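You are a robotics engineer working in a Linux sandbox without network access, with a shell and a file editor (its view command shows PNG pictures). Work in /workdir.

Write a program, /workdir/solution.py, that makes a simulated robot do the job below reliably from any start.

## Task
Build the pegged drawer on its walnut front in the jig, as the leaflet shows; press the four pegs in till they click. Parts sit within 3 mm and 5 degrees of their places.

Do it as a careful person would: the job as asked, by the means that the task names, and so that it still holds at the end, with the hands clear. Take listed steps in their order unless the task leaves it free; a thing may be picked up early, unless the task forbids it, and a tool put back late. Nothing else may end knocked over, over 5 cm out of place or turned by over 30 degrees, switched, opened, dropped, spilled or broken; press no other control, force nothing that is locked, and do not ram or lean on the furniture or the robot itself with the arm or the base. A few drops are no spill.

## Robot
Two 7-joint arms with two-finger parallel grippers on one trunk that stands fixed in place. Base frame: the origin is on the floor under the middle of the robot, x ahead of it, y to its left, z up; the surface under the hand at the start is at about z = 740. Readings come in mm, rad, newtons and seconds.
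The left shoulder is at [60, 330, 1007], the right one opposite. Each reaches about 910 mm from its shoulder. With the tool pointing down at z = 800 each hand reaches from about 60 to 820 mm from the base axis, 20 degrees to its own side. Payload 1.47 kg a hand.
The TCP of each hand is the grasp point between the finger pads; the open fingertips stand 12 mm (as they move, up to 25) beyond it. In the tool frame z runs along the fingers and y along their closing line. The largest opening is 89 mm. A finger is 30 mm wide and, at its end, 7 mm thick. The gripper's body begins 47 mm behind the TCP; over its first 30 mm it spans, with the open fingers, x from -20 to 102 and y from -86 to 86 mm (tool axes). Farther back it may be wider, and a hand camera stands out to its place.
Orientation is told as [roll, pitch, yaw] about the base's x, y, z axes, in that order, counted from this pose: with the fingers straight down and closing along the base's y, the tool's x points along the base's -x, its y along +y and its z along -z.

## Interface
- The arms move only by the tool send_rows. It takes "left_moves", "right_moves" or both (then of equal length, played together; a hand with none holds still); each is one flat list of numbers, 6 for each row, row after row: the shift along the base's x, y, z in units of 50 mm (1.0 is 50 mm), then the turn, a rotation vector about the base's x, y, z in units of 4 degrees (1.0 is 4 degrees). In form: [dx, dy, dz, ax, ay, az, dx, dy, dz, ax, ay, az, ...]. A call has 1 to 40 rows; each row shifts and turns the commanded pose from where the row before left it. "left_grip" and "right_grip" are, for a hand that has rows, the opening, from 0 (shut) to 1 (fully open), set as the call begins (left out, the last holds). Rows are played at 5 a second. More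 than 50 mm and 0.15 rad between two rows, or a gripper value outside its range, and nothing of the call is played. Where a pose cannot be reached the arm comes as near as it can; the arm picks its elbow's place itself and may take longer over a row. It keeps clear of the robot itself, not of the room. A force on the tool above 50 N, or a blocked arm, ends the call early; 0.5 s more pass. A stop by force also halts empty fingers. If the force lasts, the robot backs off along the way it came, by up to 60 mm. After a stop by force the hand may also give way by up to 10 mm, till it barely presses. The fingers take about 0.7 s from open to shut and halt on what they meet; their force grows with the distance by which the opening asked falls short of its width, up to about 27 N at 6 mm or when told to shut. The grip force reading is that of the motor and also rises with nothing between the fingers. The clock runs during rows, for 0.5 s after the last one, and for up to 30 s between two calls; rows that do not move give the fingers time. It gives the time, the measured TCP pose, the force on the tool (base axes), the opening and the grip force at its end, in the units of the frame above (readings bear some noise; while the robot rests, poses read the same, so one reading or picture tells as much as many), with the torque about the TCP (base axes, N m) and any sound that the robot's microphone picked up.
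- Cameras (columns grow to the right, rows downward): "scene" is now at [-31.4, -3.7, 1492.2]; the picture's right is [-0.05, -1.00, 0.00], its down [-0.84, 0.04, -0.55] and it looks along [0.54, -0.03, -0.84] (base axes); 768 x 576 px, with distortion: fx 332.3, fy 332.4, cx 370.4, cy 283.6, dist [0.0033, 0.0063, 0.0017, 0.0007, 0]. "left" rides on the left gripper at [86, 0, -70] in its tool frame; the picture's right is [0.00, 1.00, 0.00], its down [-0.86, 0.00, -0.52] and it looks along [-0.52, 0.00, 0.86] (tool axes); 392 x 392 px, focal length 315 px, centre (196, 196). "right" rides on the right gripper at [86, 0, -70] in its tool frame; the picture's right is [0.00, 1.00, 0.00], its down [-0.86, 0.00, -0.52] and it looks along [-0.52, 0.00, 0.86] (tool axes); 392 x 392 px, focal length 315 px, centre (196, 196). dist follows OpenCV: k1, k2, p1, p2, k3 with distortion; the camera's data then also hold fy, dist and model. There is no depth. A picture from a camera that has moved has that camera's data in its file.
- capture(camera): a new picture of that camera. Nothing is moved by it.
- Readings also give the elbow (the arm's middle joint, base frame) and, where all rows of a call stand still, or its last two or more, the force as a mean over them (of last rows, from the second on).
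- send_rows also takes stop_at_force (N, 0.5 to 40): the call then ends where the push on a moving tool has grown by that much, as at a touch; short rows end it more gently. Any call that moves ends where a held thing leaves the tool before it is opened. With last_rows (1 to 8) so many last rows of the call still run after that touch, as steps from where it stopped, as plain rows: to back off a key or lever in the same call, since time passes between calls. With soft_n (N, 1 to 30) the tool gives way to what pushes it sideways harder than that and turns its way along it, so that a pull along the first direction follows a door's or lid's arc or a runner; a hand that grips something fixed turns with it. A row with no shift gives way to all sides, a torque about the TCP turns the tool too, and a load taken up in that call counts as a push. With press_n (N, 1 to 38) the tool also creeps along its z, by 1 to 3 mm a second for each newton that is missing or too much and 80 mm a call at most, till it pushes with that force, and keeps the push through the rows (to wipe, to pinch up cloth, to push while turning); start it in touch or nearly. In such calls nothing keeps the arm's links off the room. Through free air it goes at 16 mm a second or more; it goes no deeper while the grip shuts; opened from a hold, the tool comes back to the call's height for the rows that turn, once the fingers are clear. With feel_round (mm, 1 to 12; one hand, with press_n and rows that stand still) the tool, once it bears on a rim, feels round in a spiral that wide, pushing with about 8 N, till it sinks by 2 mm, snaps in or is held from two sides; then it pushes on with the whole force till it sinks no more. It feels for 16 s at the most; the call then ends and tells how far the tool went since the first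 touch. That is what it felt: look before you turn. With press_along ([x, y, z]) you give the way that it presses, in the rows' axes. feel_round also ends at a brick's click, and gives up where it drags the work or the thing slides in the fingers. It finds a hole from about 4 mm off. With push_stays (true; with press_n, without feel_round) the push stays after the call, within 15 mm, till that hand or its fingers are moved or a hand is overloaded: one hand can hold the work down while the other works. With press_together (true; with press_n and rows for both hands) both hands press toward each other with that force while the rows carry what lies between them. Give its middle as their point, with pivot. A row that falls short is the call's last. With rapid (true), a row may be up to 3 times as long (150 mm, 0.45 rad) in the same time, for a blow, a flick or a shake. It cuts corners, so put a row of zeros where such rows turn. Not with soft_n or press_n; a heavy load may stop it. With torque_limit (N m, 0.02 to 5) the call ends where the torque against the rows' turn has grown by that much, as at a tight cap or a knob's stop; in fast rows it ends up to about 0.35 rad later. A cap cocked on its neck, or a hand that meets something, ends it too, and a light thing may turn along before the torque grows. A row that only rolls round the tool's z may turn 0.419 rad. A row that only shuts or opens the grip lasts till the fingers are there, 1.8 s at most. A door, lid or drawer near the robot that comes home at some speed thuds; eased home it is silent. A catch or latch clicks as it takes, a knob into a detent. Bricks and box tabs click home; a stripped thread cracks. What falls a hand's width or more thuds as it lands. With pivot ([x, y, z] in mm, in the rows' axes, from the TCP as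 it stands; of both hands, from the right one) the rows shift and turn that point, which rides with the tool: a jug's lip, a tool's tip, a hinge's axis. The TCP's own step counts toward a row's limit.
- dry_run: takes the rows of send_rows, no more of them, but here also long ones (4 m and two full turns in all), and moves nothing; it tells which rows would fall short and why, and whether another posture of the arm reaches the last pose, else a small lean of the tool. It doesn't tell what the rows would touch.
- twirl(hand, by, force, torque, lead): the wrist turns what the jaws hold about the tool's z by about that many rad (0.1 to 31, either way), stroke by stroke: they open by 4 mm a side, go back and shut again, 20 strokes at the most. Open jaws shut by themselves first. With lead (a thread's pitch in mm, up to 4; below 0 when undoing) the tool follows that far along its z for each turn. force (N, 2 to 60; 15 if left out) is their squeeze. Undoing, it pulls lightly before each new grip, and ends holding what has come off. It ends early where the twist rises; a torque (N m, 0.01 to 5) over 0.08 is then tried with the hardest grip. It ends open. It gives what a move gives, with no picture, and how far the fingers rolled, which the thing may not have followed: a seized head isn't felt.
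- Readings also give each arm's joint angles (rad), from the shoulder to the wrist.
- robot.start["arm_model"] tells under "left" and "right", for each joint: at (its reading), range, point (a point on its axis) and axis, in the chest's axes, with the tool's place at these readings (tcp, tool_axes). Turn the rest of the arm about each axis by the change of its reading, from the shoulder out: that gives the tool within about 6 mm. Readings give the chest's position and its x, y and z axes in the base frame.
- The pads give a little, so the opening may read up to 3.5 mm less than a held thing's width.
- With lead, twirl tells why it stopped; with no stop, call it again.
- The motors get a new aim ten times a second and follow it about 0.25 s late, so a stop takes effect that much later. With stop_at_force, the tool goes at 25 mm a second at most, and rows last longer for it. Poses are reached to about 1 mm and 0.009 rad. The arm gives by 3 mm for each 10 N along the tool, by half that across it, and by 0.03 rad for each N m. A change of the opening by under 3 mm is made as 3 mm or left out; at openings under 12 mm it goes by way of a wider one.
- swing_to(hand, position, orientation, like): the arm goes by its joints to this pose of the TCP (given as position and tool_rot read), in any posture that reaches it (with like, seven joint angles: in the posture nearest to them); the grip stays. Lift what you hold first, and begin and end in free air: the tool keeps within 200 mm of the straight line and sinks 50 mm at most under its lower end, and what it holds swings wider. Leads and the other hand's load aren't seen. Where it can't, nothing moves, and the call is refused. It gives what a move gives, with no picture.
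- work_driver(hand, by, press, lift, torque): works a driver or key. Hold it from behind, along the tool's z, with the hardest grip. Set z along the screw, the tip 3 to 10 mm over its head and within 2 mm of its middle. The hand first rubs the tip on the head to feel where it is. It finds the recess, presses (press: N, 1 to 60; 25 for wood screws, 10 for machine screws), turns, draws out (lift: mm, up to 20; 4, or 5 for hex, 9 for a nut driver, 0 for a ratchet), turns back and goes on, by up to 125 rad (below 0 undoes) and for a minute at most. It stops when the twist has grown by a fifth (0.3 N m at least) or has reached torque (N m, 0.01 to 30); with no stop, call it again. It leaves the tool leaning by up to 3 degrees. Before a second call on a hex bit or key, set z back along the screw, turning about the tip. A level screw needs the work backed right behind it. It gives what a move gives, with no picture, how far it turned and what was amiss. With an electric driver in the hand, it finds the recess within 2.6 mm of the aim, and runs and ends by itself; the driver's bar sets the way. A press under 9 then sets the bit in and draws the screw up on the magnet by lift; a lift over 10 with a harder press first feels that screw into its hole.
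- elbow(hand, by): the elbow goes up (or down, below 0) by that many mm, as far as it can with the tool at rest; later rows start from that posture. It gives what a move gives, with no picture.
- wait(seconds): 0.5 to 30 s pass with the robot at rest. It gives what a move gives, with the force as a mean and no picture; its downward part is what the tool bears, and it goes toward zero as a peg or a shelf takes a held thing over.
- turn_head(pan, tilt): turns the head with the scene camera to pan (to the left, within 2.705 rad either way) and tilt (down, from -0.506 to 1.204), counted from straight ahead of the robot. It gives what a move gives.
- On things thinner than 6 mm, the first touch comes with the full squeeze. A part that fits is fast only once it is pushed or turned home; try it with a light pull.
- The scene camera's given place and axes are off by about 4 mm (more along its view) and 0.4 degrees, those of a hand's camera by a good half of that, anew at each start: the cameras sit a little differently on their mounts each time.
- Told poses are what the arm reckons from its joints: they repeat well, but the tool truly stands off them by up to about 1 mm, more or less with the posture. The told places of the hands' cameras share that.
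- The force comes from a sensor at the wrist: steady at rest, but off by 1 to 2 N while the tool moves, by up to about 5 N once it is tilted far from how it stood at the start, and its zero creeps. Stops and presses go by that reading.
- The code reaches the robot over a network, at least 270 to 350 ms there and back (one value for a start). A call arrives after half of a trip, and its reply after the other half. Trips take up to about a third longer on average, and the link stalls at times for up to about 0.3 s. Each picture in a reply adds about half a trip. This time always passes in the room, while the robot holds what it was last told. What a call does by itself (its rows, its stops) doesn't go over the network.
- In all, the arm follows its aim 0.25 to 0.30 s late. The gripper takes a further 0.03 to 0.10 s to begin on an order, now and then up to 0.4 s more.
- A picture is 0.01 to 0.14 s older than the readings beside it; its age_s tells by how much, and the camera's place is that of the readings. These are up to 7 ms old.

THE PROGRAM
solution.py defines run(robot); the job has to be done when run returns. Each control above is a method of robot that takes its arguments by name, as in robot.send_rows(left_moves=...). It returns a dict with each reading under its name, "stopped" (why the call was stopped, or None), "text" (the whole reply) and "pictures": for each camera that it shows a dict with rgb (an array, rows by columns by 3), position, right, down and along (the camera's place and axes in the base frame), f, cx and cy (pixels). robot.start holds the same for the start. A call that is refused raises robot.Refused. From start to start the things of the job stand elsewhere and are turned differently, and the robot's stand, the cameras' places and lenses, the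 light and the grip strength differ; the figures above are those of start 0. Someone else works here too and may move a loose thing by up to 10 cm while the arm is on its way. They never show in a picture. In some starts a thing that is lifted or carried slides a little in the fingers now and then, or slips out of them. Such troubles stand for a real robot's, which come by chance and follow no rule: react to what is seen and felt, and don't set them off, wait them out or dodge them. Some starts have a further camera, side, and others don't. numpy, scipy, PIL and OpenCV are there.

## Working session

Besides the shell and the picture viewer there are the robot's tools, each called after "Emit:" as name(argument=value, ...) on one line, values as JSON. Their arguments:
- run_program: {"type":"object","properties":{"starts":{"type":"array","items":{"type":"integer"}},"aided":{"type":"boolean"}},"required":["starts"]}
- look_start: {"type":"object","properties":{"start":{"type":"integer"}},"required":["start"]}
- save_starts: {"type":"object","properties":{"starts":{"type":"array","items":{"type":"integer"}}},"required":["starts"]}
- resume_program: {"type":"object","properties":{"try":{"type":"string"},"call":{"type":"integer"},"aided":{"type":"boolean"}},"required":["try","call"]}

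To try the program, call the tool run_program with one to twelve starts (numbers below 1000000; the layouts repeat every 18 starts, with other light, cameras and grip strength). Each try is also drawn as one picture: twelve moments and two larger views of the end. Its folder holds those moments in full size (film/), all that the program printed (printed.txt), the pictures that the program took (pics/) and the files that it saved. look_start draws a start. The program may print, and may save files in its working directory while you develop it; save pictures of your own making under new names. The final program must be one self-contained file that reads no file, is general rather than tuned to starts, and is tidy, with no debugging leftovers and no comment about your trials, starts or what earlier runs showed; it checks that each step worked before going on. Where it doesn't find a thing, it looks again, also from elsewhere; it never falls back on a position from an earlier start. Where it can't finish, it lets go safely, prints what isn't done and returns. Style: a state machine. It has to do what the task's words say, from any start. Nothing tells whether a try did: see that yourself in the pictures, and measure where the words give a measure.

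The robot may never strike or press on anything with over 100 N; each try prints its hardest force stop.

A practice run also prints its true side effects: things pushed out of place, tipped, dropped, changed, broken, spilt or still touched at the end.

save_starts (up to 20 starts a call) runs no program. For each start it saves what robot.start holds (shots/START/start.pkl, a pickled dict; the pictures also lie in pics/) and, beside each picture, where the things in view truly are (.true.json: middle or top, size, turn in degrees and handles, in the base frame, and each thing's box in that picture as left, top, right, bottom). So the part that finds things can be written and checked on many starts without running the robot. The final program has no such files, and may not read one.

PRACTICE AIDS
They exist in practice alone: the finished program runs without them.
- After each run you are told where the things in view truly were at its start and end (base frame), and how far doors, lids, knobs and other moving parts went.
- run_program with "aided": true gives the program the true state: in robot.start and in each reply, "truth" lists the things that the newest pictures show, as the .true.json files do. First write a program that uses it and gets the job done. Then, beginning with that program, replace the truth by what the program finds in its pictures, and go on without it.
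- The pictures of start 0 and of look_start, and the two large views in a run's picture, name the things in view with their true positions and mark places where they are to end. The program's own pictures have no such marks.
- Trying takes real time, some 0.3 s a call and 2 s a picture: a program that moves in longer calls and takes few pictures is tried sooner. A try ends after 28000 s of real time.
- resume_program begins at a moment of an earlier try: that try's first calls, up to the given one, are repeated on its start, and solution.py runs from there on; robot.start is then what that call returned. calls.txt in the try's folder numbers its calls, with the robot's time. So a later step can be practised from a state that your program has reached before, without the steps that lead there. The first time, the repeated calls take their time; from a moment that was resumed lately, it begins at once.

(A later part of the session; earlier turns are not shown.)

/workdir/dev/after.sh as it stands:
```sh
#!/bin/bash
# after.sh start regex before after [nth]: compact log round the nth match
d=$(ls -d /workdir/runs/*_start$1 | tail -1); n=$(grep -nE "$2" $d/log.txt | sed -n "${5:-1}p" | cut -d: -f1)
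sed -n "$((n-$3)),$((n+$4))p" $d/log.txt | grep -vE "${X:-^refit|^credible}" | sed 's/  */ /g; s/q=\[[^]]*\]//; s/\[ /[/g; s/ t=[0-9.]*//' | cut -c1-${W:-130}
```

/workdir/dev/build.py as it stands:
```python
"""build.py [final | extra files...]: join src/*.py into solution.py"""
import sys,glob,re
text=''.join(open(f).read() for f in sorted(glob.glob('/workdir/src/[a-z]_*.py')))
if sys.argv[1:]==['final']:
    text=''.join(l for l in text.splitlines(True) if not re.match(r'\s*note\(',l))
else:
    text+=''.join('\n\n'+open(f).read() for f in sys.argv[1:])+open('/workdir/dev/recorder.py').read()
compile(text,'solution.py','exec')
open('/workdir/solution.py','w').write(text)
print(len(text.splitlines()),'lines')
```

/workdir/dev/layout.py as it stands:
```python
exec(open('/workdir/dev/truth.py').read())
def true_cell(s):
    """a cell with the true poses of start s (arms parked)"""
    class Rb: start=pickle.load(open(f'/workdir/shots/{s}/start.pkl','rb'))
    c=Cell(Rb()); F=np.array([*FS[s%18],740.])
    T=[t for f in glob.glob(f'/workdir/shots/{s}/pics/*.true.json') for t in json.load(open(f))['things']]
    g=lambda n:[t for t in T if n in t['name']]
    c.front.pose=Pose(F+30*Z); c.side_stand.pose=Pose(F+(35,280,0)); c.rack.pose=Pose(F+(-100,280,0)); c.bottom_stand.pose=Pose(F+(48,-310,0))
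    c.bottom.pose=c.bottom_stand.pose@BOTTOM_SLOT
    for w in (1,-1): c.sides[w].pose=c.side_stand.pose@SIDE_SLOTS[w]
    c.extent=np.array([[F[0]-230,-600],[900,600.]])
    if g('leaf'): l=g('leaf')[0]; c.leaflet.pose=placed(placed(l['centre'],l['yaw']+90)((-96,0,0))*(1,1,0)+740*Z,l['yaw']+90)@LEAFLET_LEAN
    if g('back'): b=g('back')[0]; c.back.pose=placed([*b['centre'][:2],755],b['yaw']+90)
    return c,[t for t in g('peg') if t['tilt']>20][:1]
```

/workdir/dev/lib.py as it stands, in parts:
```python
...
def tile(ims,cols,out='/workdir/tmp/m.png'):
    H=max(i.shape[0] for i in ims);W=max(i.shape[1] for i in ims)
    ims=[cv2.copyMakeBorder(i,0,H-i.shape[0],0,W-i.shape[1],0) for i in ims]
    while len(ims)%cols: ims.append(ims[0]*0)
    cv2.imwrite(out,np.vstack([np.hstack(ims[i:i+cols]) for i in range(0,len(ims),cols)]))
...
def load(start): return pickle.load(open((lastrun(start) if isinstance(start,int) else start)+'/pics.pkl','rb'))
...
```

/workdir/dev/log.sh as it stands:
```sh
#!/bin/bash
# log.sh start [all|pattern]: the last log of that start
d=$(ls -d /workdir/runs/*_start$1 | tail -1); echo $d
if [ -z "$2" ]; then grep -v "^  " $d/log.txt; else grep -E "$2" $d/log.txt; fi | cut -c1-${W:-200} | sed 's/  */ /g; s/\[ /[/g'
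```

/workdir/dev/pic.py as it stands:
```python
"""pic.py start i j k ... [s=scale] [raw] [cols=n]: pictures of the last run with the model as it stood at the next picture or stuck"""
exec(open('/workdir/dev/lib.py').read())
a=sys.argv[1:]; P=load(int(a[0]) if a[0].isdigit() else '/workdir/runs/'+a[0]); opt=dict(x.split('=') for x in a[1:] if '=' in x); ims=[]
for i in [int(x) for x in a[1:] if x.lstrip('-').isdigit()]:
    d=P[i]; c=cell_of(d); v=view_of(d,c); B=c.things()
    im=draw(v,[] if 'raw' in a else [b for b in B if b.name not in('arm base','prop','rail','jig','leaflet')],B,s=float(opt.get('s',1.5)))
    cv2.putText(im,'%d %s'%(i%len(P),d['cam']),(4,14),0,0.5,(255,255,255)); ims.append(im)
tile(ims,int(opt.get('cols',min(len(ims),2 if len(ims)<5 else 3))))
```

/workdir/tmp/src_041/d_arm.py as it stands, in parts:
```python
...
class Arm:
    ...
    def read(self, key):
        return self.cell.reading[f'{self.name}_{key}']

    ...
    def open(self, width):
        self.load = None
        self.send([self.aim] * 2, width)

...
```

```bash
cd /workdir; (OMP_NUM_THREADS=1 timeout 560 python3 tmp/t_plan.py 0 1 2 3 4 5 6 7 8 > tmp/o1.txt 2>&1 &  OMP_NUM_THREADS=1 timeout 560 python3 tmp/t_plan.py 9 10 11 12 13 14 15 16 17 > tmp/o2.txt 2>&1; wait); cat tmp/o1.txt tmp/o2.txt
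```

```text
0 l 0/0 | l 0/0 | r 0/0 | l 0/0 | l 0/0 | l 15/15 | l 40/44 | r 0/0 8s
1 r 20/20 | l 0/0 | r 0/0 | r 0/0 | l 0/0 | r 0/0 | l 0/0 | r 15/15 9s
2 l 20/20 | l 0/0 | r 0/0 | l 15/15 | l 0/0 | l 15/15 | l 40/44 | r 22/22 7s
3 l 0/0 | l 0/0 | r 7/7 | l 0/0 | l 0/0 | l 0/0 | l 0/0 | r 0/0 8s
4 l 0/0 | l 0/0 | r 0/0 | l 0/0 | l 0/0 | l 0/0 | l 40/44 | r 22/22 7s
5 l 10/10 | l 0/0 | r 0/0 | r 0/0 | l 0/0 | l 15/15 | l 0/0 | r 0/0 9s
6 l 0/0 | l 0/0 | l 0/0 | l 0/0 | l 0/0 | l 0/0 | SHIFT(l 0/0) l 30/54 | r 0/0 8s
7 l 0/0 | l 0/0 | r 0/0 | l 0/0 | l 0/0 | l 0/0 | l 50/34 | r 0/0 7s
8 l 0/0 | l 0/0 | r 8/7 | l 0/0 | l 0/0 | l 0/0 | r 50/34 | r 0/0 6s
9 l 0/0 | l 0/0 | r 7/7 | l 0/0 | l 0/0 | l 0/0 | l 40/44 | r 0/0 8s
10 l 0/0 | l 0/0 | r 7/7 | l 0/0 | l 0/0 | l 0/0 | l 0/0 | r 0/0 8s
11 l 0/0 | l 0/0 | r 7/7 | l 0/0 | l 0/0 | l 0/0 | SHIFT(l 0/0) r 40/44 | r 0/0 12s
12 l 0/0 | l 0/0 | r 0/0 | l 0/0 | l 0/0 | l 15/15 | l 0/0 | r 0/0 9s
13 l 0/0 | l 0/0 | l 0/0 | l 0/0 | l 0/0 | l 0/0 | SHIFT(r 0/0) r 50/34 | r 0/0 9s
14 r 0/0 | l 10/10 | r 0/0 | r 0/0 | r 0/0 | r 0/0 | SHIFT(l 0/0) l 40/44 | r 0/0 10s
15 l 20/20 | l 0/0 | r 0/0 | l 15/15 | l 0/0 | l 15/15 | l 30/54 | r 22/22 7s
16 l 0/0 | l 0/0 | r 0/0 | l 0/0 | l 0/0 | l 15/15 | l 0/0 | r 0/0 8s
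17 l 0/0 | l 0/0 | r 7/7 | l 0/0 | l 0/0 | l 0/0 | l 50/34 | r 0/0 6s
```

```bash
cd /workdir; for s in 0 1 3 4 5 8 13 14; do echo "== $s"; grep -E "^(DROP bottom|lies \[)" runs/039_start$s/log.txt | sed -n '/DROP bottom/,$p' | head -2 | sed 's/  */ /g'; done; python3 - <<'E'
exec(open('/workdir/dev/lib.py').read())
ims=[]
for s in (4,5,8,14):
    P=load('/workdir/runs/039_start%d'%s); d=[d for d in P if d['cam']=='scene'][-1]
    ims.append(cv2.resize(d['pic']['rgb'][80:360,140:680,::-1],None,fx=1.5,fy=1.5))
tile(ims,2)
E
```

```text
== 0
DROP bottom [ 526.52 -360.18 1044.18 -0.11 -0.69 0.01]
lies [ 556.35 -359.99 845.83 29.02 0.43 177.61]
== 1
DROP bottom [ 628.26 -396.09 1054.16 -0.1 -0.89 -0.05]
lies [ 630.72 -408.94 834.79 -0.05 -179.84 0.21]
== 3
== 4
DROP bottom [ 570.23 -109.72 1053.72 -0.37 -1.38 0.22]
== 5
DROP bottom [ 516.06 -221.26 1055.42 -1.09 -0.57 0.13]
lies [ 604.22 -285.85 765.56 -121.89 0.56 131.65]
== 8
DROP bottom [ 512.29 -82.72 1054.68 -1.49 0. -0.1 ]
lies [ 446.62 -235.32 761.9 2.17 79.78 1.17]
== 13
== 14
DROP bottom [ 612.55 -300.73 1054.94 -1.32 -0.51 -0.38]
lies [ 714.59 -738.17 741.2 -3.88 89.98 3.96]
```

View /workdir/tmp/m.png

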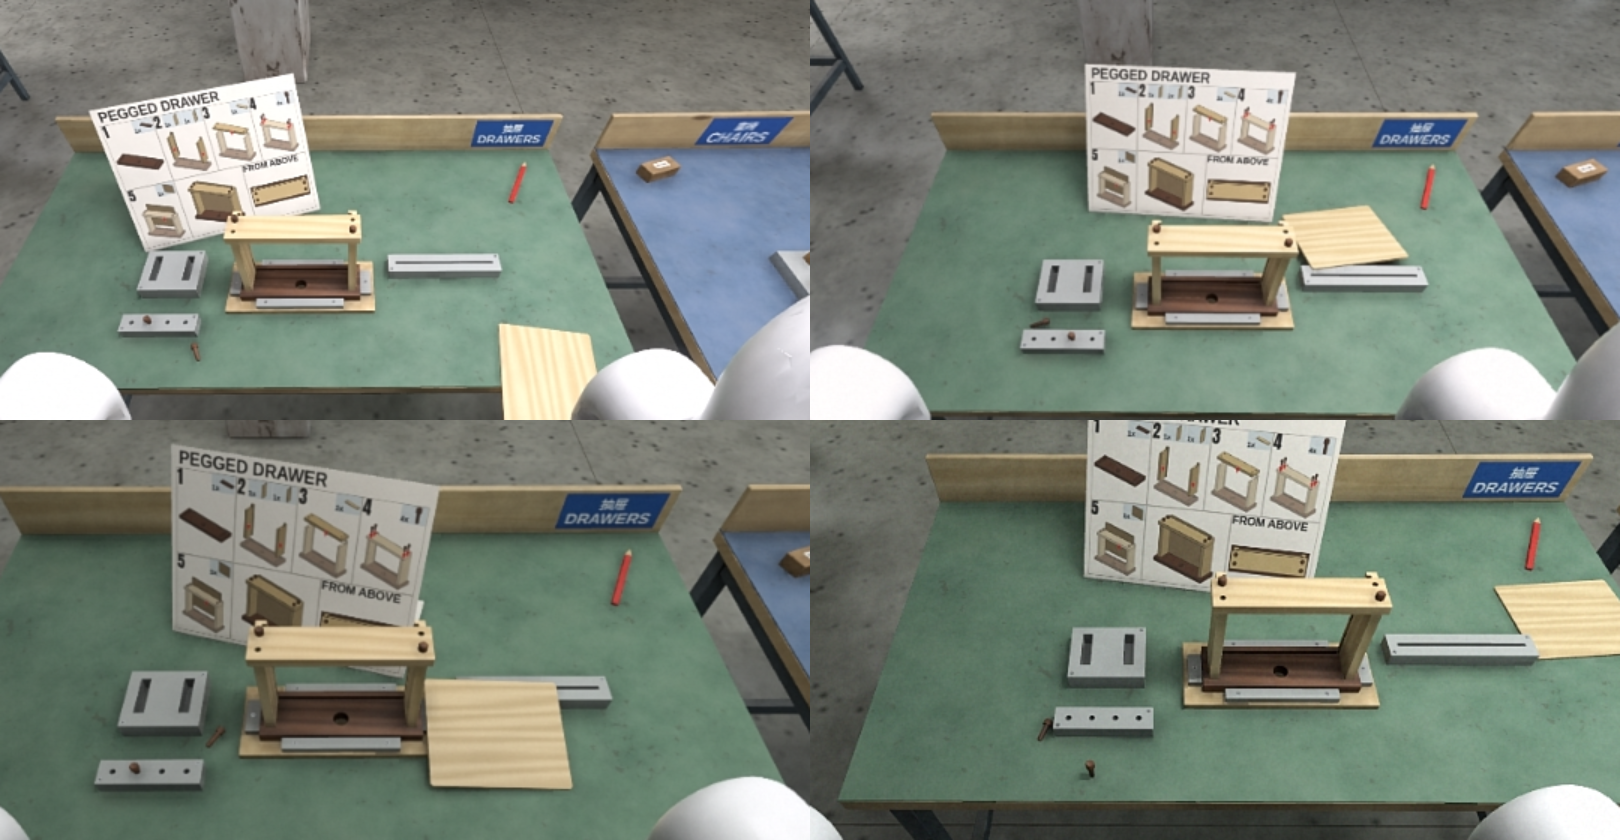

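```bash
cd /workdir; python3 dev/build.py; rm -rf tmp/src_042; cp -r src tmp/src_042
```

```text
2442 lines
```

Emit:
run_program(starts=[124,125,126,127,128,129,130,131,132,133,134,135])

```text
start 124: the program ran to its end; ended at 860 s after 433 calls; force stops 0; side effects: none; picture: runs/042_start124/film.png
truly, at the start (base frame, mm): left maple side middle [515.0, 265.0, 832.0], turned -90.0 degrees; right maple side middle [515.0, 195.0, 831.0], turned -90.0 degrees; housed maple back middle [612.0, -164.0, 748.0], turned -87.0 degrees; sliding plywood bottom middle [528.0, -360.0, 835.0], turned -90.0 degrees; button peg middle [380.0, 284.0, 763.0], turned -90.0 degrees; button peg middle [380.0, 248.0, 763.0], turned -90.0 degrees; button peg middle [380.0, 212.0, 763.0], turned -90.0 degrees; button peg middle [380.0, 176.0, 763.0], turned -90.0 degrees; grooved drawer front middle [480.0, -50.0, 761.0], turned -90.0 degrees; leaflet middle [812.0, 116.0, 873.0], turned -102.0 degrees
truly, at the end (base frame, mm): left maple side middle [485.0, 58.0, 847.0], turned -90.0 degrees; right maple side middle [484.0, -157.0, 846.0], turned -90.0 degrees; housed maple back middle [477.0, -50.0, 925.0], turned -90.0 degrees; sliding plywood bottom middle [509.0, -49.0, 852.0], turned -90.0 degrees; button peg middle [465.0, 58.0, 923.0], turned -90.0 degrees; button peg middle [493.0, 58.0, 923.0], turned -91.0 degrees; button peg middle [493.0, -158.0, 923.0], turned -29.0 degrees; button peg middle [465.0, -157.0, 923.0], turned -63.0 degrees
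The drawer is built.
cpu 128 s, 101 pictures, 253 moves

start 125: the program ran to its end; ended at 969 s after 492 calls; force stops 0; side effects: none; picture: runs/042_start125/film.png
truly, at the start (base frame, mm): left maple side middle [465.0, 315.0, 832.0], turned -90.0 degrees; right maple side middle [465.0, 245.0, 831.0], turned -90.0 degrees; housed maple back middle [342.0, -348.0, 748.0], turned -116.0 degrees; sliding plywood bottom middle [478.0, -310.0, 835.0], turned -90.0 degrees; button peg middle [257.0, 340.0, 745.0], turned -29.0 degrees; button peg middle [330.0, 298.0, 763.0], turned -90.0 degrees; button peg middle [330.0, 262.0, 763.0], turned -90.0 degrees; button peg middle [330.0, 226.0, 763.0], turned -90.0 degrees; grooved drawer front middle [430.0, 0.0, 761.0], turned -90.0 degrees; leaflet middle [646.0, 262.0, 873.0], turned -84.0 degrees
truly, at the end (base frame, mm): left maple side middle [435.0, 108.0, 847.0], turned -90.0 degrees; right maple side middle [435.0, -108.0, 846.0], turned -90.0 degrees; housed maple back middle [427.0, 0.0, 925.0], turned -90.0 degrees; sliding plywood bottom middle [459.0, -1.0, 852.0], turned -90.0 degrees; button peg middle [443.0, 108.0, 923.0], turned 56.0 degrees; button peg middle [415.0, 108.0, 923.0], turned -116.0 degrees; button peg middle [443.0, -108.0, 923.0], turned -117.0 degrees; button peg middle [415.0, -108.0, 923.0], turned -91.0 degrees
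shift: the right hand has no clear way
The drawer is built.
cpu 151 s, 113 pictures, 285 moves

start 126: the program ran to its end; ended at 807 s after 425 calls; force stops 0; side effects: none; picture: runs/042_start126/film.png
truly, at the start (base frame, mm): left maple side middle [515.0, 265.0, 832.0], turned -90.0 degrees; right maple side middle [515.0, 195.0, 831.0], turned -90.0 degrees; housed maple back middle [328.0, -257.0, 748.0], turned -65.0 degrees; sliding plywood bottom middle [528.0, -360.0, 835.0], turned -90.0 degrees; button peg middle [381.0, 370.0, 745.0], turned 164.0 degrees; button peg middle [380.0, 248.0, 763.0], turned -90.0 degrees; button peg middle [380.0, 212.0, 763.0], turned -90.0 degrees; button peg middle [380.0, 176.0, 763.0], turned -90.0 degrees; grooved drawer front middle [480.0, -50.0, 761.0], turned -90.0 degrees; leaflet middle [756.0, 98.0, 873.0], turned -76.0 degrees
truly, at the end (base frame, mm): left maple side middle [485.0, 57.0, 846.0], turned -90.0 degrees; right maple side middle [485.0, -158.0, 846.0], turned -90.0 degrees; housed maple back middle [477.0, -50.0, 924.0], turned -90.0 degrees; sliding plywood bottom middle [509.0, -50.0, 852.0], turned -90.0 degrees; button peg middle [493.0, 57.0, 923.0], turned 105.0 degrees; button peg middle [465.0, 57.0, 923.0], turned -117.0 degrees; button peg middle [493.0, -158.0, 923.0], turned 20.0 degrees; button peg middle [465.0, -158.0, 923.0], turned -90.0 degrees
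The drawer is built.
cpu 121 s, 102 pictures, 248 moves

start 127: the program ran to its end; ended at 953 s after 437 calls; force stops 0; side effects: none; picture: runs/042_start127/film.png
truly, at the start (base frame, mm): left maple side middle [615.0, 215.0, 832.0], turned -90.0 degrees; right maple side middle [615.0, 145.0, 831.0], turned -90.0 degrees; housed maple back middle [559.0, -501.0, 748.0], turned -94.0 degrees; sliding plywood bottom middle [628.0, -410.0, 835.0], turned -90.0 degrees; button peg middle [480.0, 234.0, 763.0], turned -90.0 degrees; button peg middle [480.0, 198.0, 763.0], turned -90.0 degrees; button peg middle [480.0, 162.0, 763.0], turned -90.0 degrees; button peg middle [480.0, 126.0, 763.0], turned -90.0 degrees; grooved drawer front middle [580.0, -100.0, 761.0], turned -90.0 degrees; leaflet middle [799.0, 179.0, 873.0], turned -80.0 degrees
truly, at the end (base frame, mm): left maple side middle [585.0, 8.0, 847.0], turned -90.0 degrees; right maple side middle [585.0, -208.0, 846.0], turned -90.0 degrees; housed maple back middle [577.0, -100.0, 925.0], turned -90.0 degrees; sliding plywood bottom middle [609.0, -100.0, 852.0], turned -90.0 degrees; button peg middle [565.0, 8.0, 923.0], turned -90.0 degrees; button peg middle [593.0, 8.0, 923.0], turned -90.0 degrees; button peg middle [593.0, -208.0, 923.0], turned -90.0 degrees; button peg middle [565.0, -208.0, 923.0], turned -89.0 degrees
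The drawer is built.
cpu 170 s, 101 pictures, 257 moves

start 128: the program ran to its end; ended at 1269 s after 767 calls; force stops 0; side effects: none; picture: runs/042_start128/film.png
truly, at the start (base frame, mm): left maple side middle [615.0, 265.0, 832.0], turned -90.0 degrees; right maple side middle [615.0, 195.0, 831.0], turned -90.0 degrees; housed maple back middle [508.0, -489.0, 748.0], turned -114.0 degrees; sliding plywood bottom middle [628.0, -360.0, 835.0], turned -90.0 degrees; button peg middle [532.0, 347.0, 745.0], turned 59.0 degrees; button peg middle [480.0, 248.0, 763.0], turned -90.0 degrees; button peg middle [480.0, 212.0, 763.0], turned -90.0 degrees; button peg middle [480.0, 176.0, 763.0], turned -90.0 degrees; grooved drawer front middle [580.0, -50.0, 761.0], turned -90.0 degrees; leaflet middle [798.0, 211.0, 873.0], turned -95.0 degrees
truly, at the end (base frame, mm): left maple side middle [584.0, 57.0, 847.0], turned -90.0 degrees; right maple side middle [584.0, -158.0, 846.0], turned -90.0 degrees; housed maple back middle [576.0, -50.0, 925.0], turned -90.0 degrees; sliding plywood bottom middle [609.0, -50.0, 852.0], turned -90.0 degrees; button peg middle [592.0, 57.0, 923.0], turned 172.0 degrees; button peg middle [564.0, 57.0, 923.0], turned -90.0 degrees; button peg middle [593.0, -158.0, 923.0], turned -30.0 degrees; button peg middle [565.0, -158.0, 923.0], turned -60.0 degrees
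seat: the back does not go in
seat: the back does not go in
seat: the back does not go in
The drawer is built.
cpu 180 s, 265 pictures, 403 moves

start 129: the program ran to its end; ended at 898 s after 429 calls; force stops 0; side effects: none; picture: runs/042_start129/film.png
truly, at the start (base frame, mm): left maple side middle [465.0, 315.0, 832.0], turned -90.0 degrees; right maple side middle [465.0, 245.0, 831.0], turned -90.0 degrees; housed maple back middle [330.0, -425.0, 748.0], turned -5.0 degrees; sliding plywood bottom middle [478.0, -310.0, 835.0], turned -90.0 degrees; button peg middle [330.0, 334.0, 763.0], turned -90.0 degrees; button peg middle [330.0, 298.0, 763.0], turned -90.0 degrees; button peg middle [330.0, 262.0, 763.0], turned -90.0 degrees; button peg middle [330.0, 226.0, 763.0], turned -90.0 degrees; grooved drawer front middle [430.0, 0.0, 761.0], turned -90.0 degrees; leaflet middle [712.0, 189.0, 873.0], turned -87.0 degrees
truly, at the end (base frame, mm): left maple side middle [435.0, 107.0, 846.0], turned -90.0 degrees; right maple side middle [435.0, -108.0, 846.0], turned -90.0 degrees; housed maple back middle [427.0, -1.0, 924.0], turned -90.0 degrees; sliding plywood bottom middle [459.0, 0.0, 852.0], turned -90.0 degrees; button peg middle [416.0, 107.0, 923.0], turned -90.0 degrees; button peg middle [444.0, 107.0, 923.0], turned -90.0 degrees; button peg middle [443.0, -108.0, 923.0], turned -90.0 degrees; button peg middle [415.0, -108.0, 923.0], turned -90.0 degrees
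The drawer is built.
cpu 132 s, 101 pictures, 251 moves

start 130: the program ran to its end; ended at 1051 s after 492 calls; force stops 0; side effects: none; picture: runs/042_start130/film.png
truly, at the start (base frame, mm): left maple side middle [565.0, 415.0, 832.0], turned -90.0 degrees; right maple side middle [565.0, 345.0, 831.0], turned -90.0 degrees; housed maple back middle [729.0, -96.0, 748.0], turned 61.0 degrees; sliding plywood bottom middle [578.0, -210.0, 835.0], turned -90.0 degrees; button peg middle [430.0, 434.0, 763.0], turned -90.0 degrees; button peg middle [430.0, 398.0, 763.0], turned -90.0 degrees; button peg middle [430.0, 362.0, 763.0], turned -90.0 degrees; button peg middle [372.0, 299.0, 745.0], turned 134.0 degrees; grooved drawer front middle [530.0, 100.0, 761.0], turned -90.0 degrees
truly, at the end (base frame, mm): left maple side middle [535.0, 208.0, 847.0], turned -90.0 degrees; right maple side middle [536.0, -7.0, 846.0], turned -90.0 degrees; housed maple back middle [528.0, 100.0, 924.0], turned -90.0 degrees; sliding plywood bottom middle [559.0, 101.0, 852.0], turned -90.0 degrees; button peg middle [516.0, 208.0, 923.0], turned -90.0 degrees; button peg middle [544.0, -7.0, 923.0], turned -91.0 degrees; button peg middle [516.0, -7.0, 923.0], turned -71.0 degrees; button peg middle [544.0, 208.0, 923.0], turned 95.0 degrees
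seat: cannot see how the left side sits in the fingers
seat: cannot see how the left side sits in the fingers
seat: cannot see how the left side sits in the fingers
The drawer is built.
cpu 166 s, 113 pictures, 284 moves

start 131: the program ran to its end; ended at 891 s after 425 calls; force stops 0; side effects: none; picture: runs/042_start131/film.png
truly, at the start (base frame, mm): left maple side middle [515.0, 215.0, 832.0], turned -90.0 degrees; right maple side middle [515.0, 145.0, 831.0], turned -90.0 degrees; housed maple back middle [439.0, -514.0, 748.0], turned 81.0 degrees; sliding plywood bottom middle [528.0, -410.0, 835.0], turned -90.0 degrees; button peg middle [380.0, 234.0, 763.0], turned -90.0 degrees; button peg middle [380.0, 198.0, 763.0], turned -90.0 degrees; button peg middle [380.0, 162.0, 763.0], turned -90.0 degrees; button peg middle [380.0, 126.0, 763.0], turned -90.0 degrees; grooved drawer front middle [480.0, -100.0, 761.0], turned -90.0 degrees
truly, at the end (base frame, mm): left maple side middle [485.0, 7.0, 847.0], turned -90.0 degrees; right maple side middle [484.0, -208.0, 846.0], turned -90.0 degrees; housed maple back middle [477.0, -100.0, 925.0], turned -90.0 degrees; sliding plywood bottom middle [509.0, -100.0, 852.0], turned -90.0 degrees; button peg middle [465.0, 8.0, 923.0], turned -90.0 degrees; button peg middle [493.0, 8.0, 923.0], turned -90.0 degrees; button peg middle [492.0, -208.0, 923.0], turned -90.0 degrees; button peg middle [464.0, -208.0, 923.0], turned -90.0 degrees
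The drawer is built.
cpu 151 s, 101 pictures, 247 moves

start 132: the program ran to its end; ended at 2958 s after 1353 calls; force stops 25, the hardest at 87 N; side effects: none; picture: runs/042_start132/film.png
truly, at the start (base frame, mm): left maple side middle [465.0, 365.0, 832.0], turned -90.0 degrees; right maple side middle [465.0, 295.0, 831.0], turned -90.0 degrees; housed maple back middle [299.0, -75.0, 748.0], turned 103.0 degrees; sliding plywood bottom middle [478.0, -260.0, 835.0], turned -90.0 degrees; button peg middle [343.0, 425.0, 745.0], turned -139.0 degrees; button peg middle [330.0, 348.0, 763.0], turned -90.0 degrees; button peg middle [330.0, 312.0, 763.0], turned -90.0 degrees; button peg middle [330.0, 276.0, 763.0], turned -90.0 degrees; leaflet middle [622.0, 156.0, 873.0], turned -88.0 degrees; grooved drawer front middle [430.0, 50.0, 761.0], turned -90.0 degrees
truly, at the end (base frame, mm): left maple side middle [439.0, 179.0, 855.0], turned -89.0 degrees; right maple side middle [444.0, -31.0, 856.0], turned -88.0 degrees; housed maple back middle [433.0, 76.0, 934.0], turned -89.0 degrees; sliding plywood bottom middle [478.0, -260.0, 835.0], turned -90.0 degrees; button peg middle [447.0, 184.0, 933.0], turned -102.0 degrees; button peg middle [419.0, 183.0, 932.0], turned -89.0 degrees; button peg middle [452.0, -31.0, 933.0], turned -90.0 degrees; button peg middle [424.0, -32.0, 933.0], turned -89.0 degrees
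press: the peg does not click home
seat: cannot see how the peg sits in the fingers
seat: cannot see how the peg sits in the fingers
seat: cannot see how the peg sits in the fingers
seat: cannot see how the peg sits in the fingers
seat: cannot see how the peg sits in the fingers
shift: neither hand can get at the peg as it lies
shift: neither hand can get at the peg as it lies
shift: neither hand can get at the peg as it lies
shift: neither hand can get at the peg as it lies
shift: neither hand can get at the peg as it lies
shift: neither hand can get at the peg as it lies
shift: neither hand can get at the peg as it lies
shift: neither hand can get at the peg as it lies
shift: neither hand can get at the peg as it lies
Not done: peg, bottom.
cpu 693 s, 250 pictures, 721 moves

start 133: the program ran to its end; ended at 887 s after 438 calls; force stops 0; side effects: none; picture: runs/042_start133/film.png
truly, at the start (base frame, mm): left maple side middle [465.0, 315.0, 832.0], turned -90.0 degrees; right maple side middle [465.0, 245.0, 831.0], turned -90.0 degrees; housed maple back middle [356.0, -374.0, 748.0], turned 97.0 degrees; sliding plywood bottom middle [478.0, -310.0, 835.0], turned -90.0 degrees; button peg middle [330.0, 334.0, 763.0], turned -90.0 degrees; button peg middle [330.0, 298.0, 763.0], turned -90.0 degrees; button peg middle [330.0, 262.0, 763.0], turned -90.0 degrees; button peg middle [258.0, 121.0, 745.0], turned -55.0 degrees; grooved drawer front middle [430.0, 0.0, 761.0], turned -90.0 degrees; leaflet middle [707.0, 80.0, 873.0], turned -92.0 degrees
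truly, at the end (base frame, mm): left maple side middle [435.0, 107.0, 847.0], turned -90.0 degrees; right maple side middle [435.0, -108.0, 846.0], turned -90.0 degrees; housed maple back middle [427.0, 0.0, 925.0], turned -90.0 degrees; sliding plywood bottom middle [459.0, 0.0, 852.0], turned -90.0 degrees; button peg middle [416.0, 108.0, 923.0], turned -90.0 degrees; button peg middle [443.0, -108.0, 923.0], turned -90.0 degrees; button peg middle [415.0, -108.0, 923.0], turned -89.0 degrees; button peg middle [444.0, 107.0, 923.0], turned 60.0 degrees
The drawer is built.
cpu 129 s, 102 pictures, 257 moves

start 134: the program ran to its end; ended at 945 s after 468 calls; force stops 0; side effects: none; picture: runs/042_start134/film.png
truly, at the start (base frame, mm): left maple side middle [515.0, 315.0, 832.0], turned -90.0 degrees; right maple side middle [515.0, 245.0, 831.0], turned -90.0 degrees; housed maple back middle [317.0, -81.0, 748.0], turned -76.0 degrees; sliding plywood bottom middle [528.0, -310.0, 835.0], turned -90.0 degrees; button peg middle [380.0, 334.0, 763.0], turned -90.0 degrees; button peg middle [380.0, 298.0, 763.0], turned -90.0 degrees; button peg middle [380.0, 262.0, 763.0], turned -90.0 degrees; button peg middle [451.0, 197.0, 745.0], turned 77.0 degrees; grooved drawer front middle [480.0, 0.0, 761.0], turned -90.0 degrees; leaflet middle [716.0, 73.0, 873.0], turned -105.0 degrees
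truly, at the end (base frame, mm): left maple side middle [485.0, 107.0, 847.0], turned -90.0 degrees; right maple side middle [485.0, -108.0, 846.0], turned -90.0 degrees; housed maple back middle [477.0, 0.0, 925.0], turned -90.0 degrees; sliding plywood bottom middle [509.0, -1.0, 852.0], turned -90.0 degrees; button peg middle [465.0, 107.0, 923.0], turned -90.0 degrees; button peg middle [493.0, -108.0, 923.0], turned -91.0 degrees; button peg middle [465.0, -108.0, 923.0], turned -90.0 degrees; button peg middle [493.0, 107.0, 923.0], turned 145.0 degrees
The drawer is built.
cpu 127 s, 106 pictures, 276 moves

start 135: the program ran to its end; ended at 961 s after 458 calls; force stops 0; side effects: none; picture: runs/042_start135/film.png
truly, at the start (base frame, mm): left maple side middle [515.0, 315.0, 832.0], turned -90.0 degrees; right maple side middle [515.0, 245.0, 831.0], turned -90.0 degrees; housed maple back middle [410.0, -435.0, 748.0], turned 56.0 degrees; sliding plywood bottom middle [528.0, -310.0, 835.0], turned -90.0 degrees; button peg middle [380.0, 334.0, 763.0], turned -90.0 degrees; button peg middle [380.0, 298.0, 763.0], turned -90.0 degrees; button peg middle [380.0, 262.0, 763.0], turned -90.0 degrees; button peg middle [366.0, 55.0, 745.0], turned 124.0 degrees; grooved drawer front middle [480.0, 0.0, 761.0], turned -90.0 degrees; leaflet middle [686.0, 120.0, 873.0], turned -89.0 degrees
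truly, at the end (base frame, mm): left maple side middle [485.0, 107.0, 847.0], turned -90.0 degrees; right maple side middle [485.0, -108.0, 846.0], turned -90.0 degrees; housed maple back middle [477.0, 0.0, 925.0], turned -90.0 degrees; sliding plywood bottom middle [509.0, 0.0, 852.0], turned -90.0 degrees; button peg middle [465.0, 107.0, 923.0], turned -90.0 degrees; button peg middle [493.0, -108.0, 923.0], turned -90.0 degrees; button peg middle [465.0, -108.0, 923.0], turned -89.0 degrees; button peg middle [493.0, 107.0, 923.0], turned 65.0 degrees
The drawer is built.
cpu 131 s, 106 pictures, 266 moves
```

```bash
cd /workdir; W=170 dev/log.sh 132 '^(plan|TROUBLE|socket|enter|pushed|press|in place|felt|stuck)' | sed -n '/plan peg/,$p' | head -70
```

```text
plan peg left 4.45 [0. 0. 50.96 180. -0. 0. ]
enter peg [-0.52 -0.28 -4.28] [0.0, -0.5, 0.0]
press 7 [0.1 0.6 -5. ] [0.8 0. 0.4] [0.13 -0.14 0. ] -3.40 None
press 2 [0.25 0.9 -5. ] [0.4 -0.1 -1.2] [0.1 -0.16 0. ] -3.41 None
socket [-0.19 -0.15 -7.41] [-0.12 0.22 -9.67] 15.75
press 8 [0. -0.22 -1.4 ] [0. 0. 6.7] [0.14 -0.17 0. ] 12.14 None
press 13 [-0.47 0.25 -4.2 ] [-0.1 -0.1 10. ] [0.13 -0.18 0. ] 9.34 None
press 18 [-0.72 0.35 -11.1 ] [-0.1 0. 14.3] [0.12 -0.19 0. ] 2.44 snap
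press 10 [-0.17 -0.05 -11.3 ] [-1.2 0.4 9.2] [0.18 -0.22 0. ] 2.24 None
press 2 [-0.03 -0.12 -11.2 ] [-1.2 0.7 2.9] [0.18 -0.18 0. ] 2.34 None
pushed peg True -0.66
in place peg [34] [-0.43 0.17 0.29 0.02 0.63 -0.24]
plan peg left 4.40 [0. 0. 50.96 180. -0. 0. ]
enter peg [0.19 0.52 -4.64] [0.1, -0.6, -0.1]
press 7 [0.8 0.3 -3.5] [-1. -0.5 5.2] [0.33 -0.03 0. ] 0.32 None
press 11 [-0.24 -0.61 -6.88] [0.8 0. 11. ] [0.25 -0.09 0. ] -3.07 None
press 3 [0.4 -0.35 -7.1 ] [-0.8 -0.2 4.4] [0.25 -0.09 0. ] -3.28 None
press 2 [0.15 0.4 -6.7 ] [-0.8 -0.4 1.9] [0.22 -0.04 0. ] -2.89 None
socket [-0.41 0.9 -6.89] [-0.36 0.57 -10.05] 14.65
press 8 [-0.08 0.25 -0.2 ] [-0.6 -0.2 7.5] [0.2 -0.05 0. ] 12.23 None
press 13 [-0.08 -0.5 -0.8 ] [-0.5 0.3 11.5] [0.23 -0.11 0. ] 11.64 None
press 18 [-0.6 0.27 -1.9 ] [0.5 -0.2 15.3] [0.21 -0.1 0. ] 10.54 None
press 23 [-0.58 0.32 -10.89] [-0.7 0.1 21.2] [0.21 -0.09 0. ] 1.54 snap
press 15 [-0.55 0.25 -10.8 ] [0.7 0.2 13.3] [0.17 -0.09 0. ] 1.64 None
press 7 [-0.48 0.05 -10.7 ] [0.2 1.2 5.7] [0.13 -0.17 0. ] 1.73 None
press 2 [-0.45 0.4 -10.6 ] [0.6 0.4 1.5] [0.12 -0.08 0. ] 1.83 None
pushed peg True -1.17
in place peg [40] [-0.06 0.48 0.21 0.04 -0.05 -0.13]
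plan peg left 4.51 [0. 0. 50.96 180. -0. 0. ]
enter peg [-0.07 -0.25 -3.26] [0.2, 0.2, 0.3]
press 7 [-0.55 0.34 -0.29] [0.4 -0.5 6.3] [0.06 -0.07 0. ] 3.42 None
press 11 [-0.44 -0.06 -6.39] [-0.3 -0.1 7.6] [0.07 -0.11 0. ] -2.68 None
press 3 [-0.3 0.05 -6.4 ] [-0.6 -0.2 3.1] [0.12 -0.11 0. ] -2.69 None
press 2 [-0.6 0.45 -6.5 ] [0.8 -0.8 2.5] [0.03 -0.05 0. ] -2.79 None
socket [0.05 -0.03 -6.79] [0.68 -0.02 -10.07] 14.96
press 8 [-0.85 -0.6 -0.5 ] [0.1 -0.2 7.5] [0.05 -0.18 0. ] 13.21 None
press 13 [0.07 0.1 -1.2 ] [-0.5 -0.1 12.1] [0.09 -0.17 0. ] 12.51 None
press 18 [-0.48 -0.38 -2.1 ] [-0.7 0.4 16.5] [0.1 -0.22 0. ] 11.61 None
press 23 [-0.7 1.47 -10.8 ] [0.2 -0.6 14. ] [0.1 -0.21 0. ] 2.91 snap
press 15 [-0.65 0.32 -11.7 ] [-0.3 0.5 13.4] [0.09 -0.22 0. ] 2.01 None
press 7 [-0.6 0.1 -11.6] [-0.6 0.4 6.4] [0.08 -0.21 0. ] 2.11 None
press 2 [-0.58 0.1 -11.5 ] [0. 0.1 1.9] [0.08 -0.14 0. ] 2.21 None
pushed peg True -0.79
in place peg [17] [-0.5 0.15 -0.15 -0.03 0.21 -0.24]
plan peg left 9.58 [-1.8 -20.52 43.44 -102.62 111.99 31.37]
enter peg [0.26 0.22 -4.79] [0.2, -0.2, 0.2]
socket shallow 3.26
press 8 [-0.36 0.54 -1.5 ] [-0.4 0. 7. ] [0.17 -0.03 0. ] 20.95 None
press 13 [-0.53 0.4 -4.4 ] [-0.6 -0.1 10. ] [0.19 -0.01 0. ] 18.05 None
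press 18 [-0.66 -0.93 -11.7 ] [-2. -0.2 15.7] [0.25 -0.06 0. ] 10.75 snap
press 10 [-1.03 -0.1 -11.3 ] [0.1 -0.3 10.9] [0.13 -0.05 0. ] 11.15 None
press 2 [-1.05 0.4 -11.1 ] [-0.2 -0.5 3.4] [0.05 0. 0. ] 11.35 None
pushed peg True 8.35
TROUBLE the peg does not click home
in place peg [] [-3.78 1.73 12.94 -0.29 0.62 1.03]
plan peg left 4.23 [0. 0. 50.96 180. -0. 0. ]
TROUBLE cannot see how the peg sits in the fingers
TROUBLE cannot see how the peg sits in the fingers
in place peg [] [-0.87 -6.16 12.81 -0.69 6.25 3.67]
plan peg left 5.74 [-3.03 -1.75 54. -42.81 159.78 5.64]
TROUBLE cannot see how the peg sits in the fingers
TROUBLE cannot see how the peg sits in the fingers
TROUBLE cannot see how the peg sits in the fingers
in place peg [] [-8.51 5.97 8.1 -2.51 1.68 -1.6 ]
TROUBLE neither hand can get at the peg as it lies
in place peg [] [21.18 -14.22 -74.08 -8.43 -40.72 57.79]
TROUBLE neither hand can get at the peg as it lies
TROUBLE neither hand can get at the peg as it lies
in place peg [] [-6.7 -18.01 -81.27 106.1 104.7 37.51]
TROUBLE neither hand can get at the peg as it lies
```

View /workdir/runs/042_start132/film.png

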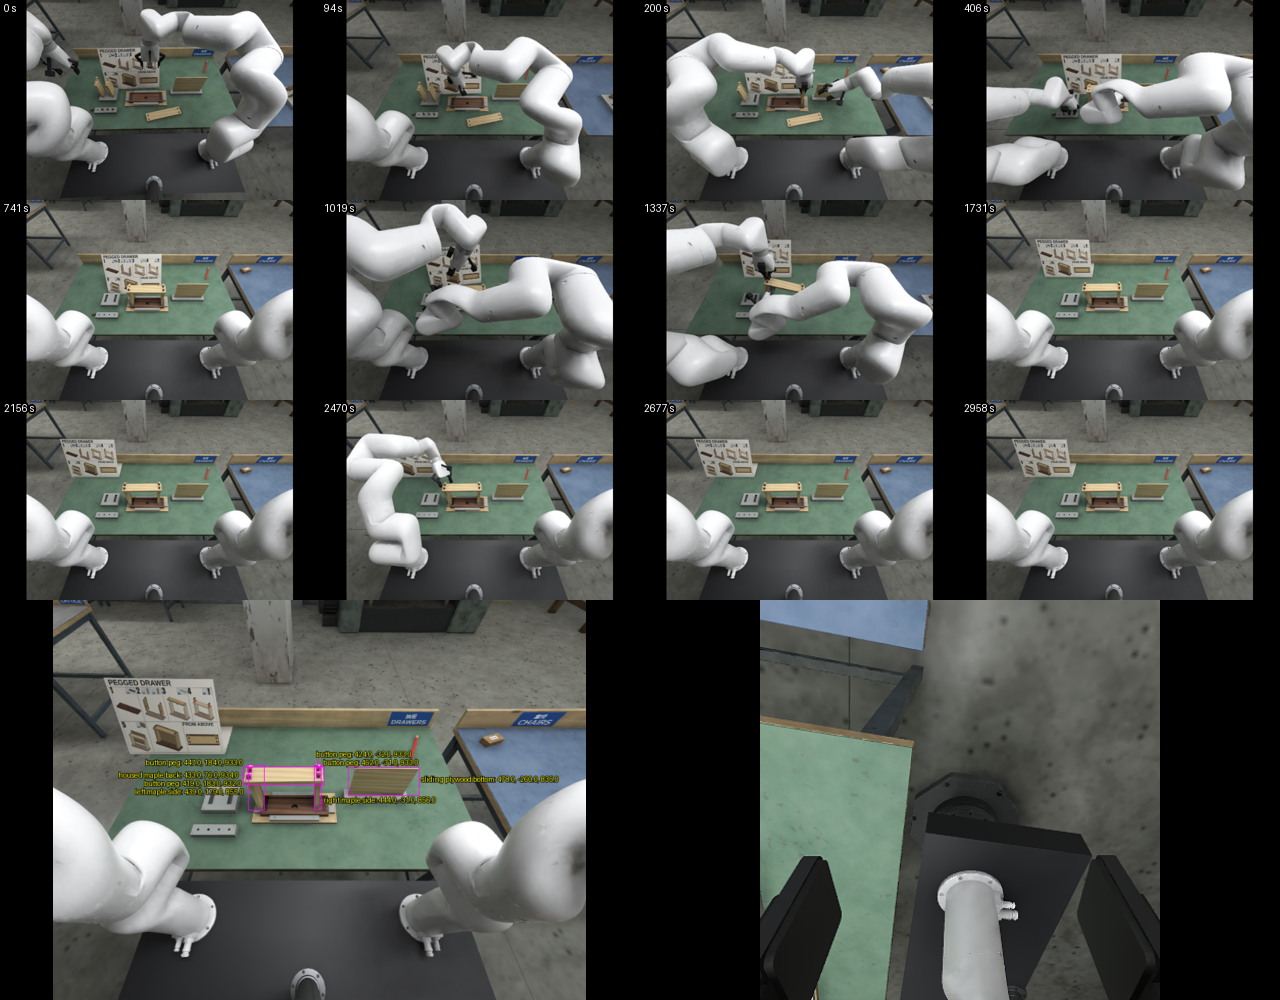

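```bash
cd /workdir; X='^refit|^fitted' W=175 dev/after.sh 132 'socket shallow' 34 34
```

```text
lies peg [17, 8]
lies [349.35 407.71 743.62 -86.48 9.66 46.3 ]
plan peg left 9.58 [-1.8 -20.52 43.44 -102.62 111.99 31.37]
 send r p=[521.2 -296.7 1070.1] tilt=[15.8 -0.1] yaw=-60.0 F=[-0.4, 0.3, -0.8] w=88.8  
 swing r p=[343.1 159.7 1069.7] tilt=[0.1 -29.8] yaw=-59.9 F=[-0.5, 0.3, -0.6] w=88.8  
 send r p=[343.5 159. 988.4] tilt=[0.1 -60.3] yaw=-59.9 F=[-0.3, 0.1, -0.6] w=88.8  
 send l p=[325. 467.8 787.4] tilt=[-46.1 -18.9] yaw=112.4 F=[1.3, 1.2, -0.8] w=25.9  
 pic 95 left
credible peg 0.93 81 0.98 0.00
 send l p=[325.1 467.6 787.4] tilt=[-46.1 -18.8] yaw=112.3 F=[1.3, 1.2, -0.9] w=25.9  
 send l p=[333.7 445.8 767.7] tilt=[-46.2 -18.7] yaw=112.3 F=[1.2, 0.9, -0.8] w=25.9  
 send l p=[333.8 446.3 767.8] tilt=[-46.3 -18.3] yaw=111.8 F=[1.5, 1.3, -0.9] w=12.5  
 send l p=[333.6 446.8 807.3] tilt=[-46.3 -18.3] yaw=111.8 F=[1.1, 1.3, -0.6] w=12.5  
 send l p=[441.6 137.9 995.5] tilt=[33.9 -3.6] yaw=85.4 F=[0.6, -0.1, -0.3] w=12.5  
 swing l p=[441.8 138.1 995.7] tilt=[33.9 -3.6] yaw=85.4 F=[1.1, -0.2, 0.2] w=12.5  elbow 14 
 pic 96 left
 pic 97 right
measure peg [443.61 157.7 951.84 -0.7 -0.88 0.16] 2 in hand moved [-0.43 0.09 0. -0.73 -0.11 0.02]
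credible peg 0.78 138 0.91 0.02
 send l p=[444.1 137.1 979.3] tilt=[34.3 -3.4] yaw=84.7 F=[0.6, 0.0, 0.1] w=12.5  
 pic 98 left
 pic 99 right
measure peg [446.23 157.17 935.99 0.19 -0.49 -0.36] 1 in hand moved [0.52 0.15 0.4 0.45 -0.1 -0.02]
credible peg 0.90 120 0.91 0.02
 send l p=[443.4 137.3 977.7] tilt=[34.4 -3.4] yaw=84.7 F=[0.5, -0.2, -0.2] w=12.5  
 send l p=[443.5 137.7 970.6] tilt=[34.3 -2.9] yaw=84.6 F=[0.2, -0.2, 0.2] w=12.5  
 pic 100 left
 pic 101 right
measure peg [445.42 157.27 927.36 0.22 0.21 -0.27] 1 in hand moved [0.27 -0.45 0.12 0.09 0.13 -0.01]
credible peg 0.86 112 0.87 0.03
enter peg [0.26 0.22 -4.79] [0.2, -0.2, 0.2]
 send l p=[443.3 137.3 963.8] tilt=[34.5 -2.9] yaw=84.6 F=[-1.1, 0.3, 3.7] w=12.5  
socket shallow 3.26
 send l p=[443. 137.1 962.6] tilt=[34.5 -2.9] yaw=84.6 F=[0.4, -0.3, 0.5] w=25.7  
 send l p=[441.8 120.1 986.6] tilt=[34.4 -2.9] yaw=84.6 F=[0.8, 0.2, 0.2] w=25.7  
makes way right
 send r p=[344. 157.8 988.6] tilt=[-0. -60.2] yaw=-60.0 F=[-0.3, 0.2, -0.7] w=88.8  
makes way left
 send l p=[441.1 120.8 1069.7] tilt=[30.1 -2.6] yaw=84.3 F=[0.2, -0.1, 0.2] w=25.7  
 swing l p=[150. 710.1 1107.1] tilt=[-0.1 -0.1] yaw=-99.9 F=[-0.1, -0.3, -0.5] w=25.7  
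 swing r p=[149.3 -709.8 1107.4] tilt=[0. -0.1] yaw=100.1 F=[-1.0, 0.2, -0.2] w=88.8  
 send l p=[445.1 156.7 998.3] tilt=[0. -0.] yaw=84.7 F=[-0.2, -0.2, 0.0] w=0.0  
 send l p=[445.9 156.3 986.6] tilt=[0. 0.1] yaw=84.7 F=[-0.5, 0.3, 0.3] w=0.0  stopped in row 6 (left hand): the force on the tool changed by as much as was asked; the c 
 send l p=[445.4 156.9 985.1] tilt=[-0.1 -0.2] yaw=84.7 F=[-0.9, 0.3, 7.3] w=0.0  
press 8 [-0.36 0.54 -1.5 ] [-0.4 0. 7. ] [0.17 -0.03 0. ] 20.95 None
 send l p=[445.1 156.8 982.2] tilt=[-0.2 -0.5] yaw=84.7 F=[-1.1, 0.2, 10.3] w=0.0  
press 13 [-0.53 0.4 -4.4 ] [-0.6 -0.1 10. ] [0.19 -0.01 0. ] 18.05 None
 send l p=[444.9 155.5 974.9] tilt=[-0.3 -0.7] yaw=84.8 F=[-2.5, 0.1, 16.0] w=0.0  snap
press 18 [-0.66 -0.93 -11.7 ] [-2. -0.2 15.7] [0.25 -0.06 0. ] 10.75 snap
 send l p=[444.6 156.3 975.3] tilt=[-0.2 -0.5] yaw=84.7 F=[-0.4, 0.0, 11.2] w=0.0  
press 10 [-1.03 -0.1 -11.3 ] [0.1 -0.3 10.9] [0.13 -0.05 0. ] 11.15 None
 send l p=[444.8 156.7 975.5] tilt=[0. -0.] yaw=84.8 F=[-0.7, -0.2, 3.7] w=0.0  
press 2 [-1.05 0.4 -11.1 ] [-0.2 -0.5 3.4] [0.05 0. 0. ] 11.35 None
 send l p=[445.3 157.1 1005. ] tilt=[0. -0.] yaw=84.8 F=[-0.5, 0.1, 0.1] w=0.0  
pushed peg True 8.35
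TROUBLE the peg does not click home
 send l p=[444.9 157.3 1069.8] tilt=[-0. -0.1] yaw=84.8 F=[0.0, -0.2, -0.2] w=0.0  
 swing l p=[430.6 159.7 1070. ] tilt=[-7.4 -13. ] yaw=-60.0 F=[0.6, 0.5, -0.5] w=0.0  
 send l p=[430.1 159.2 1028.6] tilt=[-7.5 -13. ] yaw=-60.2 F=[0.2, -0.1, -0.1] w=88.8  
 pic 102 left
 swing r p=[423. -18.6 1071.4] tilt=[30.1 -0.1] yaw=-39.9 F=[-0.4, -0.2, -0.5] w=88.8  
 send r p=[423.5 50.4 1071.3] tilt=[44.8 0.3] yaw=-39.9 F=[-0.3, 0.3, 0.1] w=88.8  
 pic 103 right
in place peg [] [-3.78 1.73 12.94 -0.29 0.62 1.03]
 swing r p=[149. -709.8 1106.5] tilt=[-0.1 0.1] yaw=99.7 F=[-0.8, 0.0, -0.4] w=88.8  
 send l p=[329.2 329.5 880.9] tilt=[-0.1 0.1] yaw=-40.1 F=[0.0, -0.4, 0.3] w=88.8  
 pic 104 left
```

```bash
cd /workdir; python3 dev/pic.py 132 100 101 102 103 s=1.6 cols=2; n=$(grep -n "socket shallow" runs/042_start132/log.txt | head -1 | cut -d: -f1); sed -n "$((n+1)),$((n+10))p" runs/042_start132/log.txt | sed 's/  */ /g' | cut -c1-200; head -3 runs/042_start132/calls.txt; grep -n -i -E "swing|dry" runs/042_start132/calls.txt | awk -F: '$1>375 && $1<420' | cut -c1-220
```

```text
 send l t=1013.1 p=[443. 137.1 962.6] tilt=[34.5 -2.9] yaw=84.6 F=[0.4, -0.3, 0.5] w=25.7 q=[-1.4 -0.3 2. 2. -0.3 1.4 -1. ] 
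 send l t=1014.9 p=[441.8 120.1 986.6] tilt=[34.4 -2.9] yaw=84.6 F=[0.8, 0.2, 0.2] w=25.7 q=[-1.4 -0.3 2. 1.9 -0.2 1.5 -1. ] 
makes way right
 send r t=1016.6 p=[344. 157.8 988.6] tilt=[ -0. -60.2] yaw=-60.0 F=[-0.3, 0.2, -0.7] w=88.8 q=[ 1.3 0.2 0. 2. -1.2 1.1 -0. ] 
makes way left
 send l t=1018.7 p=[ 441.1 120.8 1069.7] tilt=[30.1 -2.6] yaw=84.3 F=[0.2, -0.1, 0.2] w=25.7 q=[-1.3 -0.2 1.9 1.7 -0.3 1.7 -1. ] 
 swing l t=1022.2 p=[ 150. 710.1 1107.1] tilt=[-0.1 -0.1] yaw=-99.9 F=[-0.1, -0.3, -0.5] w=25.7 q=[-1.3 -0.3 -0. 1.9 -0. 1.5 0.1] 
 swing r t=1026.3 p=[ 149.3 -709.8 1107.4] tilt=[ 0. -0.1] yaw=100.1 F=[-1.0, 0.2, -0.2] w=88.8 q=[-1.3 -0.3 -0. 1.9 -0. 1.5 0.1] 
 send l t=1034.6 p=[445.1 156.7 998.3] tilt=[ 0. -0.] yaw=84.7 F=[-0.2, -0.2, 0.0] w=0.0 q=[-0.3 -0.2 0.6 2.1 0.1 1.2 -1.4] 
 send l t=1036.6 p=[445.9 156.3 986.6] tilt=[0. 0.1] yaw=84.7 F=[-0.5, 0.3, 0.3] w=0.0 q=[-0.2 -0.2 0.6 2.2 0.1 1.2 -1.3] stopped in row 6 (left hand): the force on the tool changed by as much as was 
1 0.3 s dry_run
2 1.7 s send_rows
3 5.6 s swing_to
376:376 798.6 s dry_run
378:378 804.0 s swing_to
379:379 804.4 s dry_run
382:382 807.3 s dry_run
384:384 812.3 s swing_to
385:385 812.6 s dry_run
388:388 817.6 s dry_run
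390:390 825.9 s swing_to
391:391 826.3 s dry_run
394:394 831.8 s dry_run
396:396 840.1 s swing_to
397:397 840.5 s dry_run
400:400 846.2 s dry_run
403:403 855.1 s dry_run
405:405 861.0 s swing_to
406:406 861.4 s dry_run
410:410 868.3 s dry_run
413:413 878.3 s swing_to
414:414 878.6 s dry_run
417:417 886.7 s dry_run
419:419 895.2 s swing_to
```

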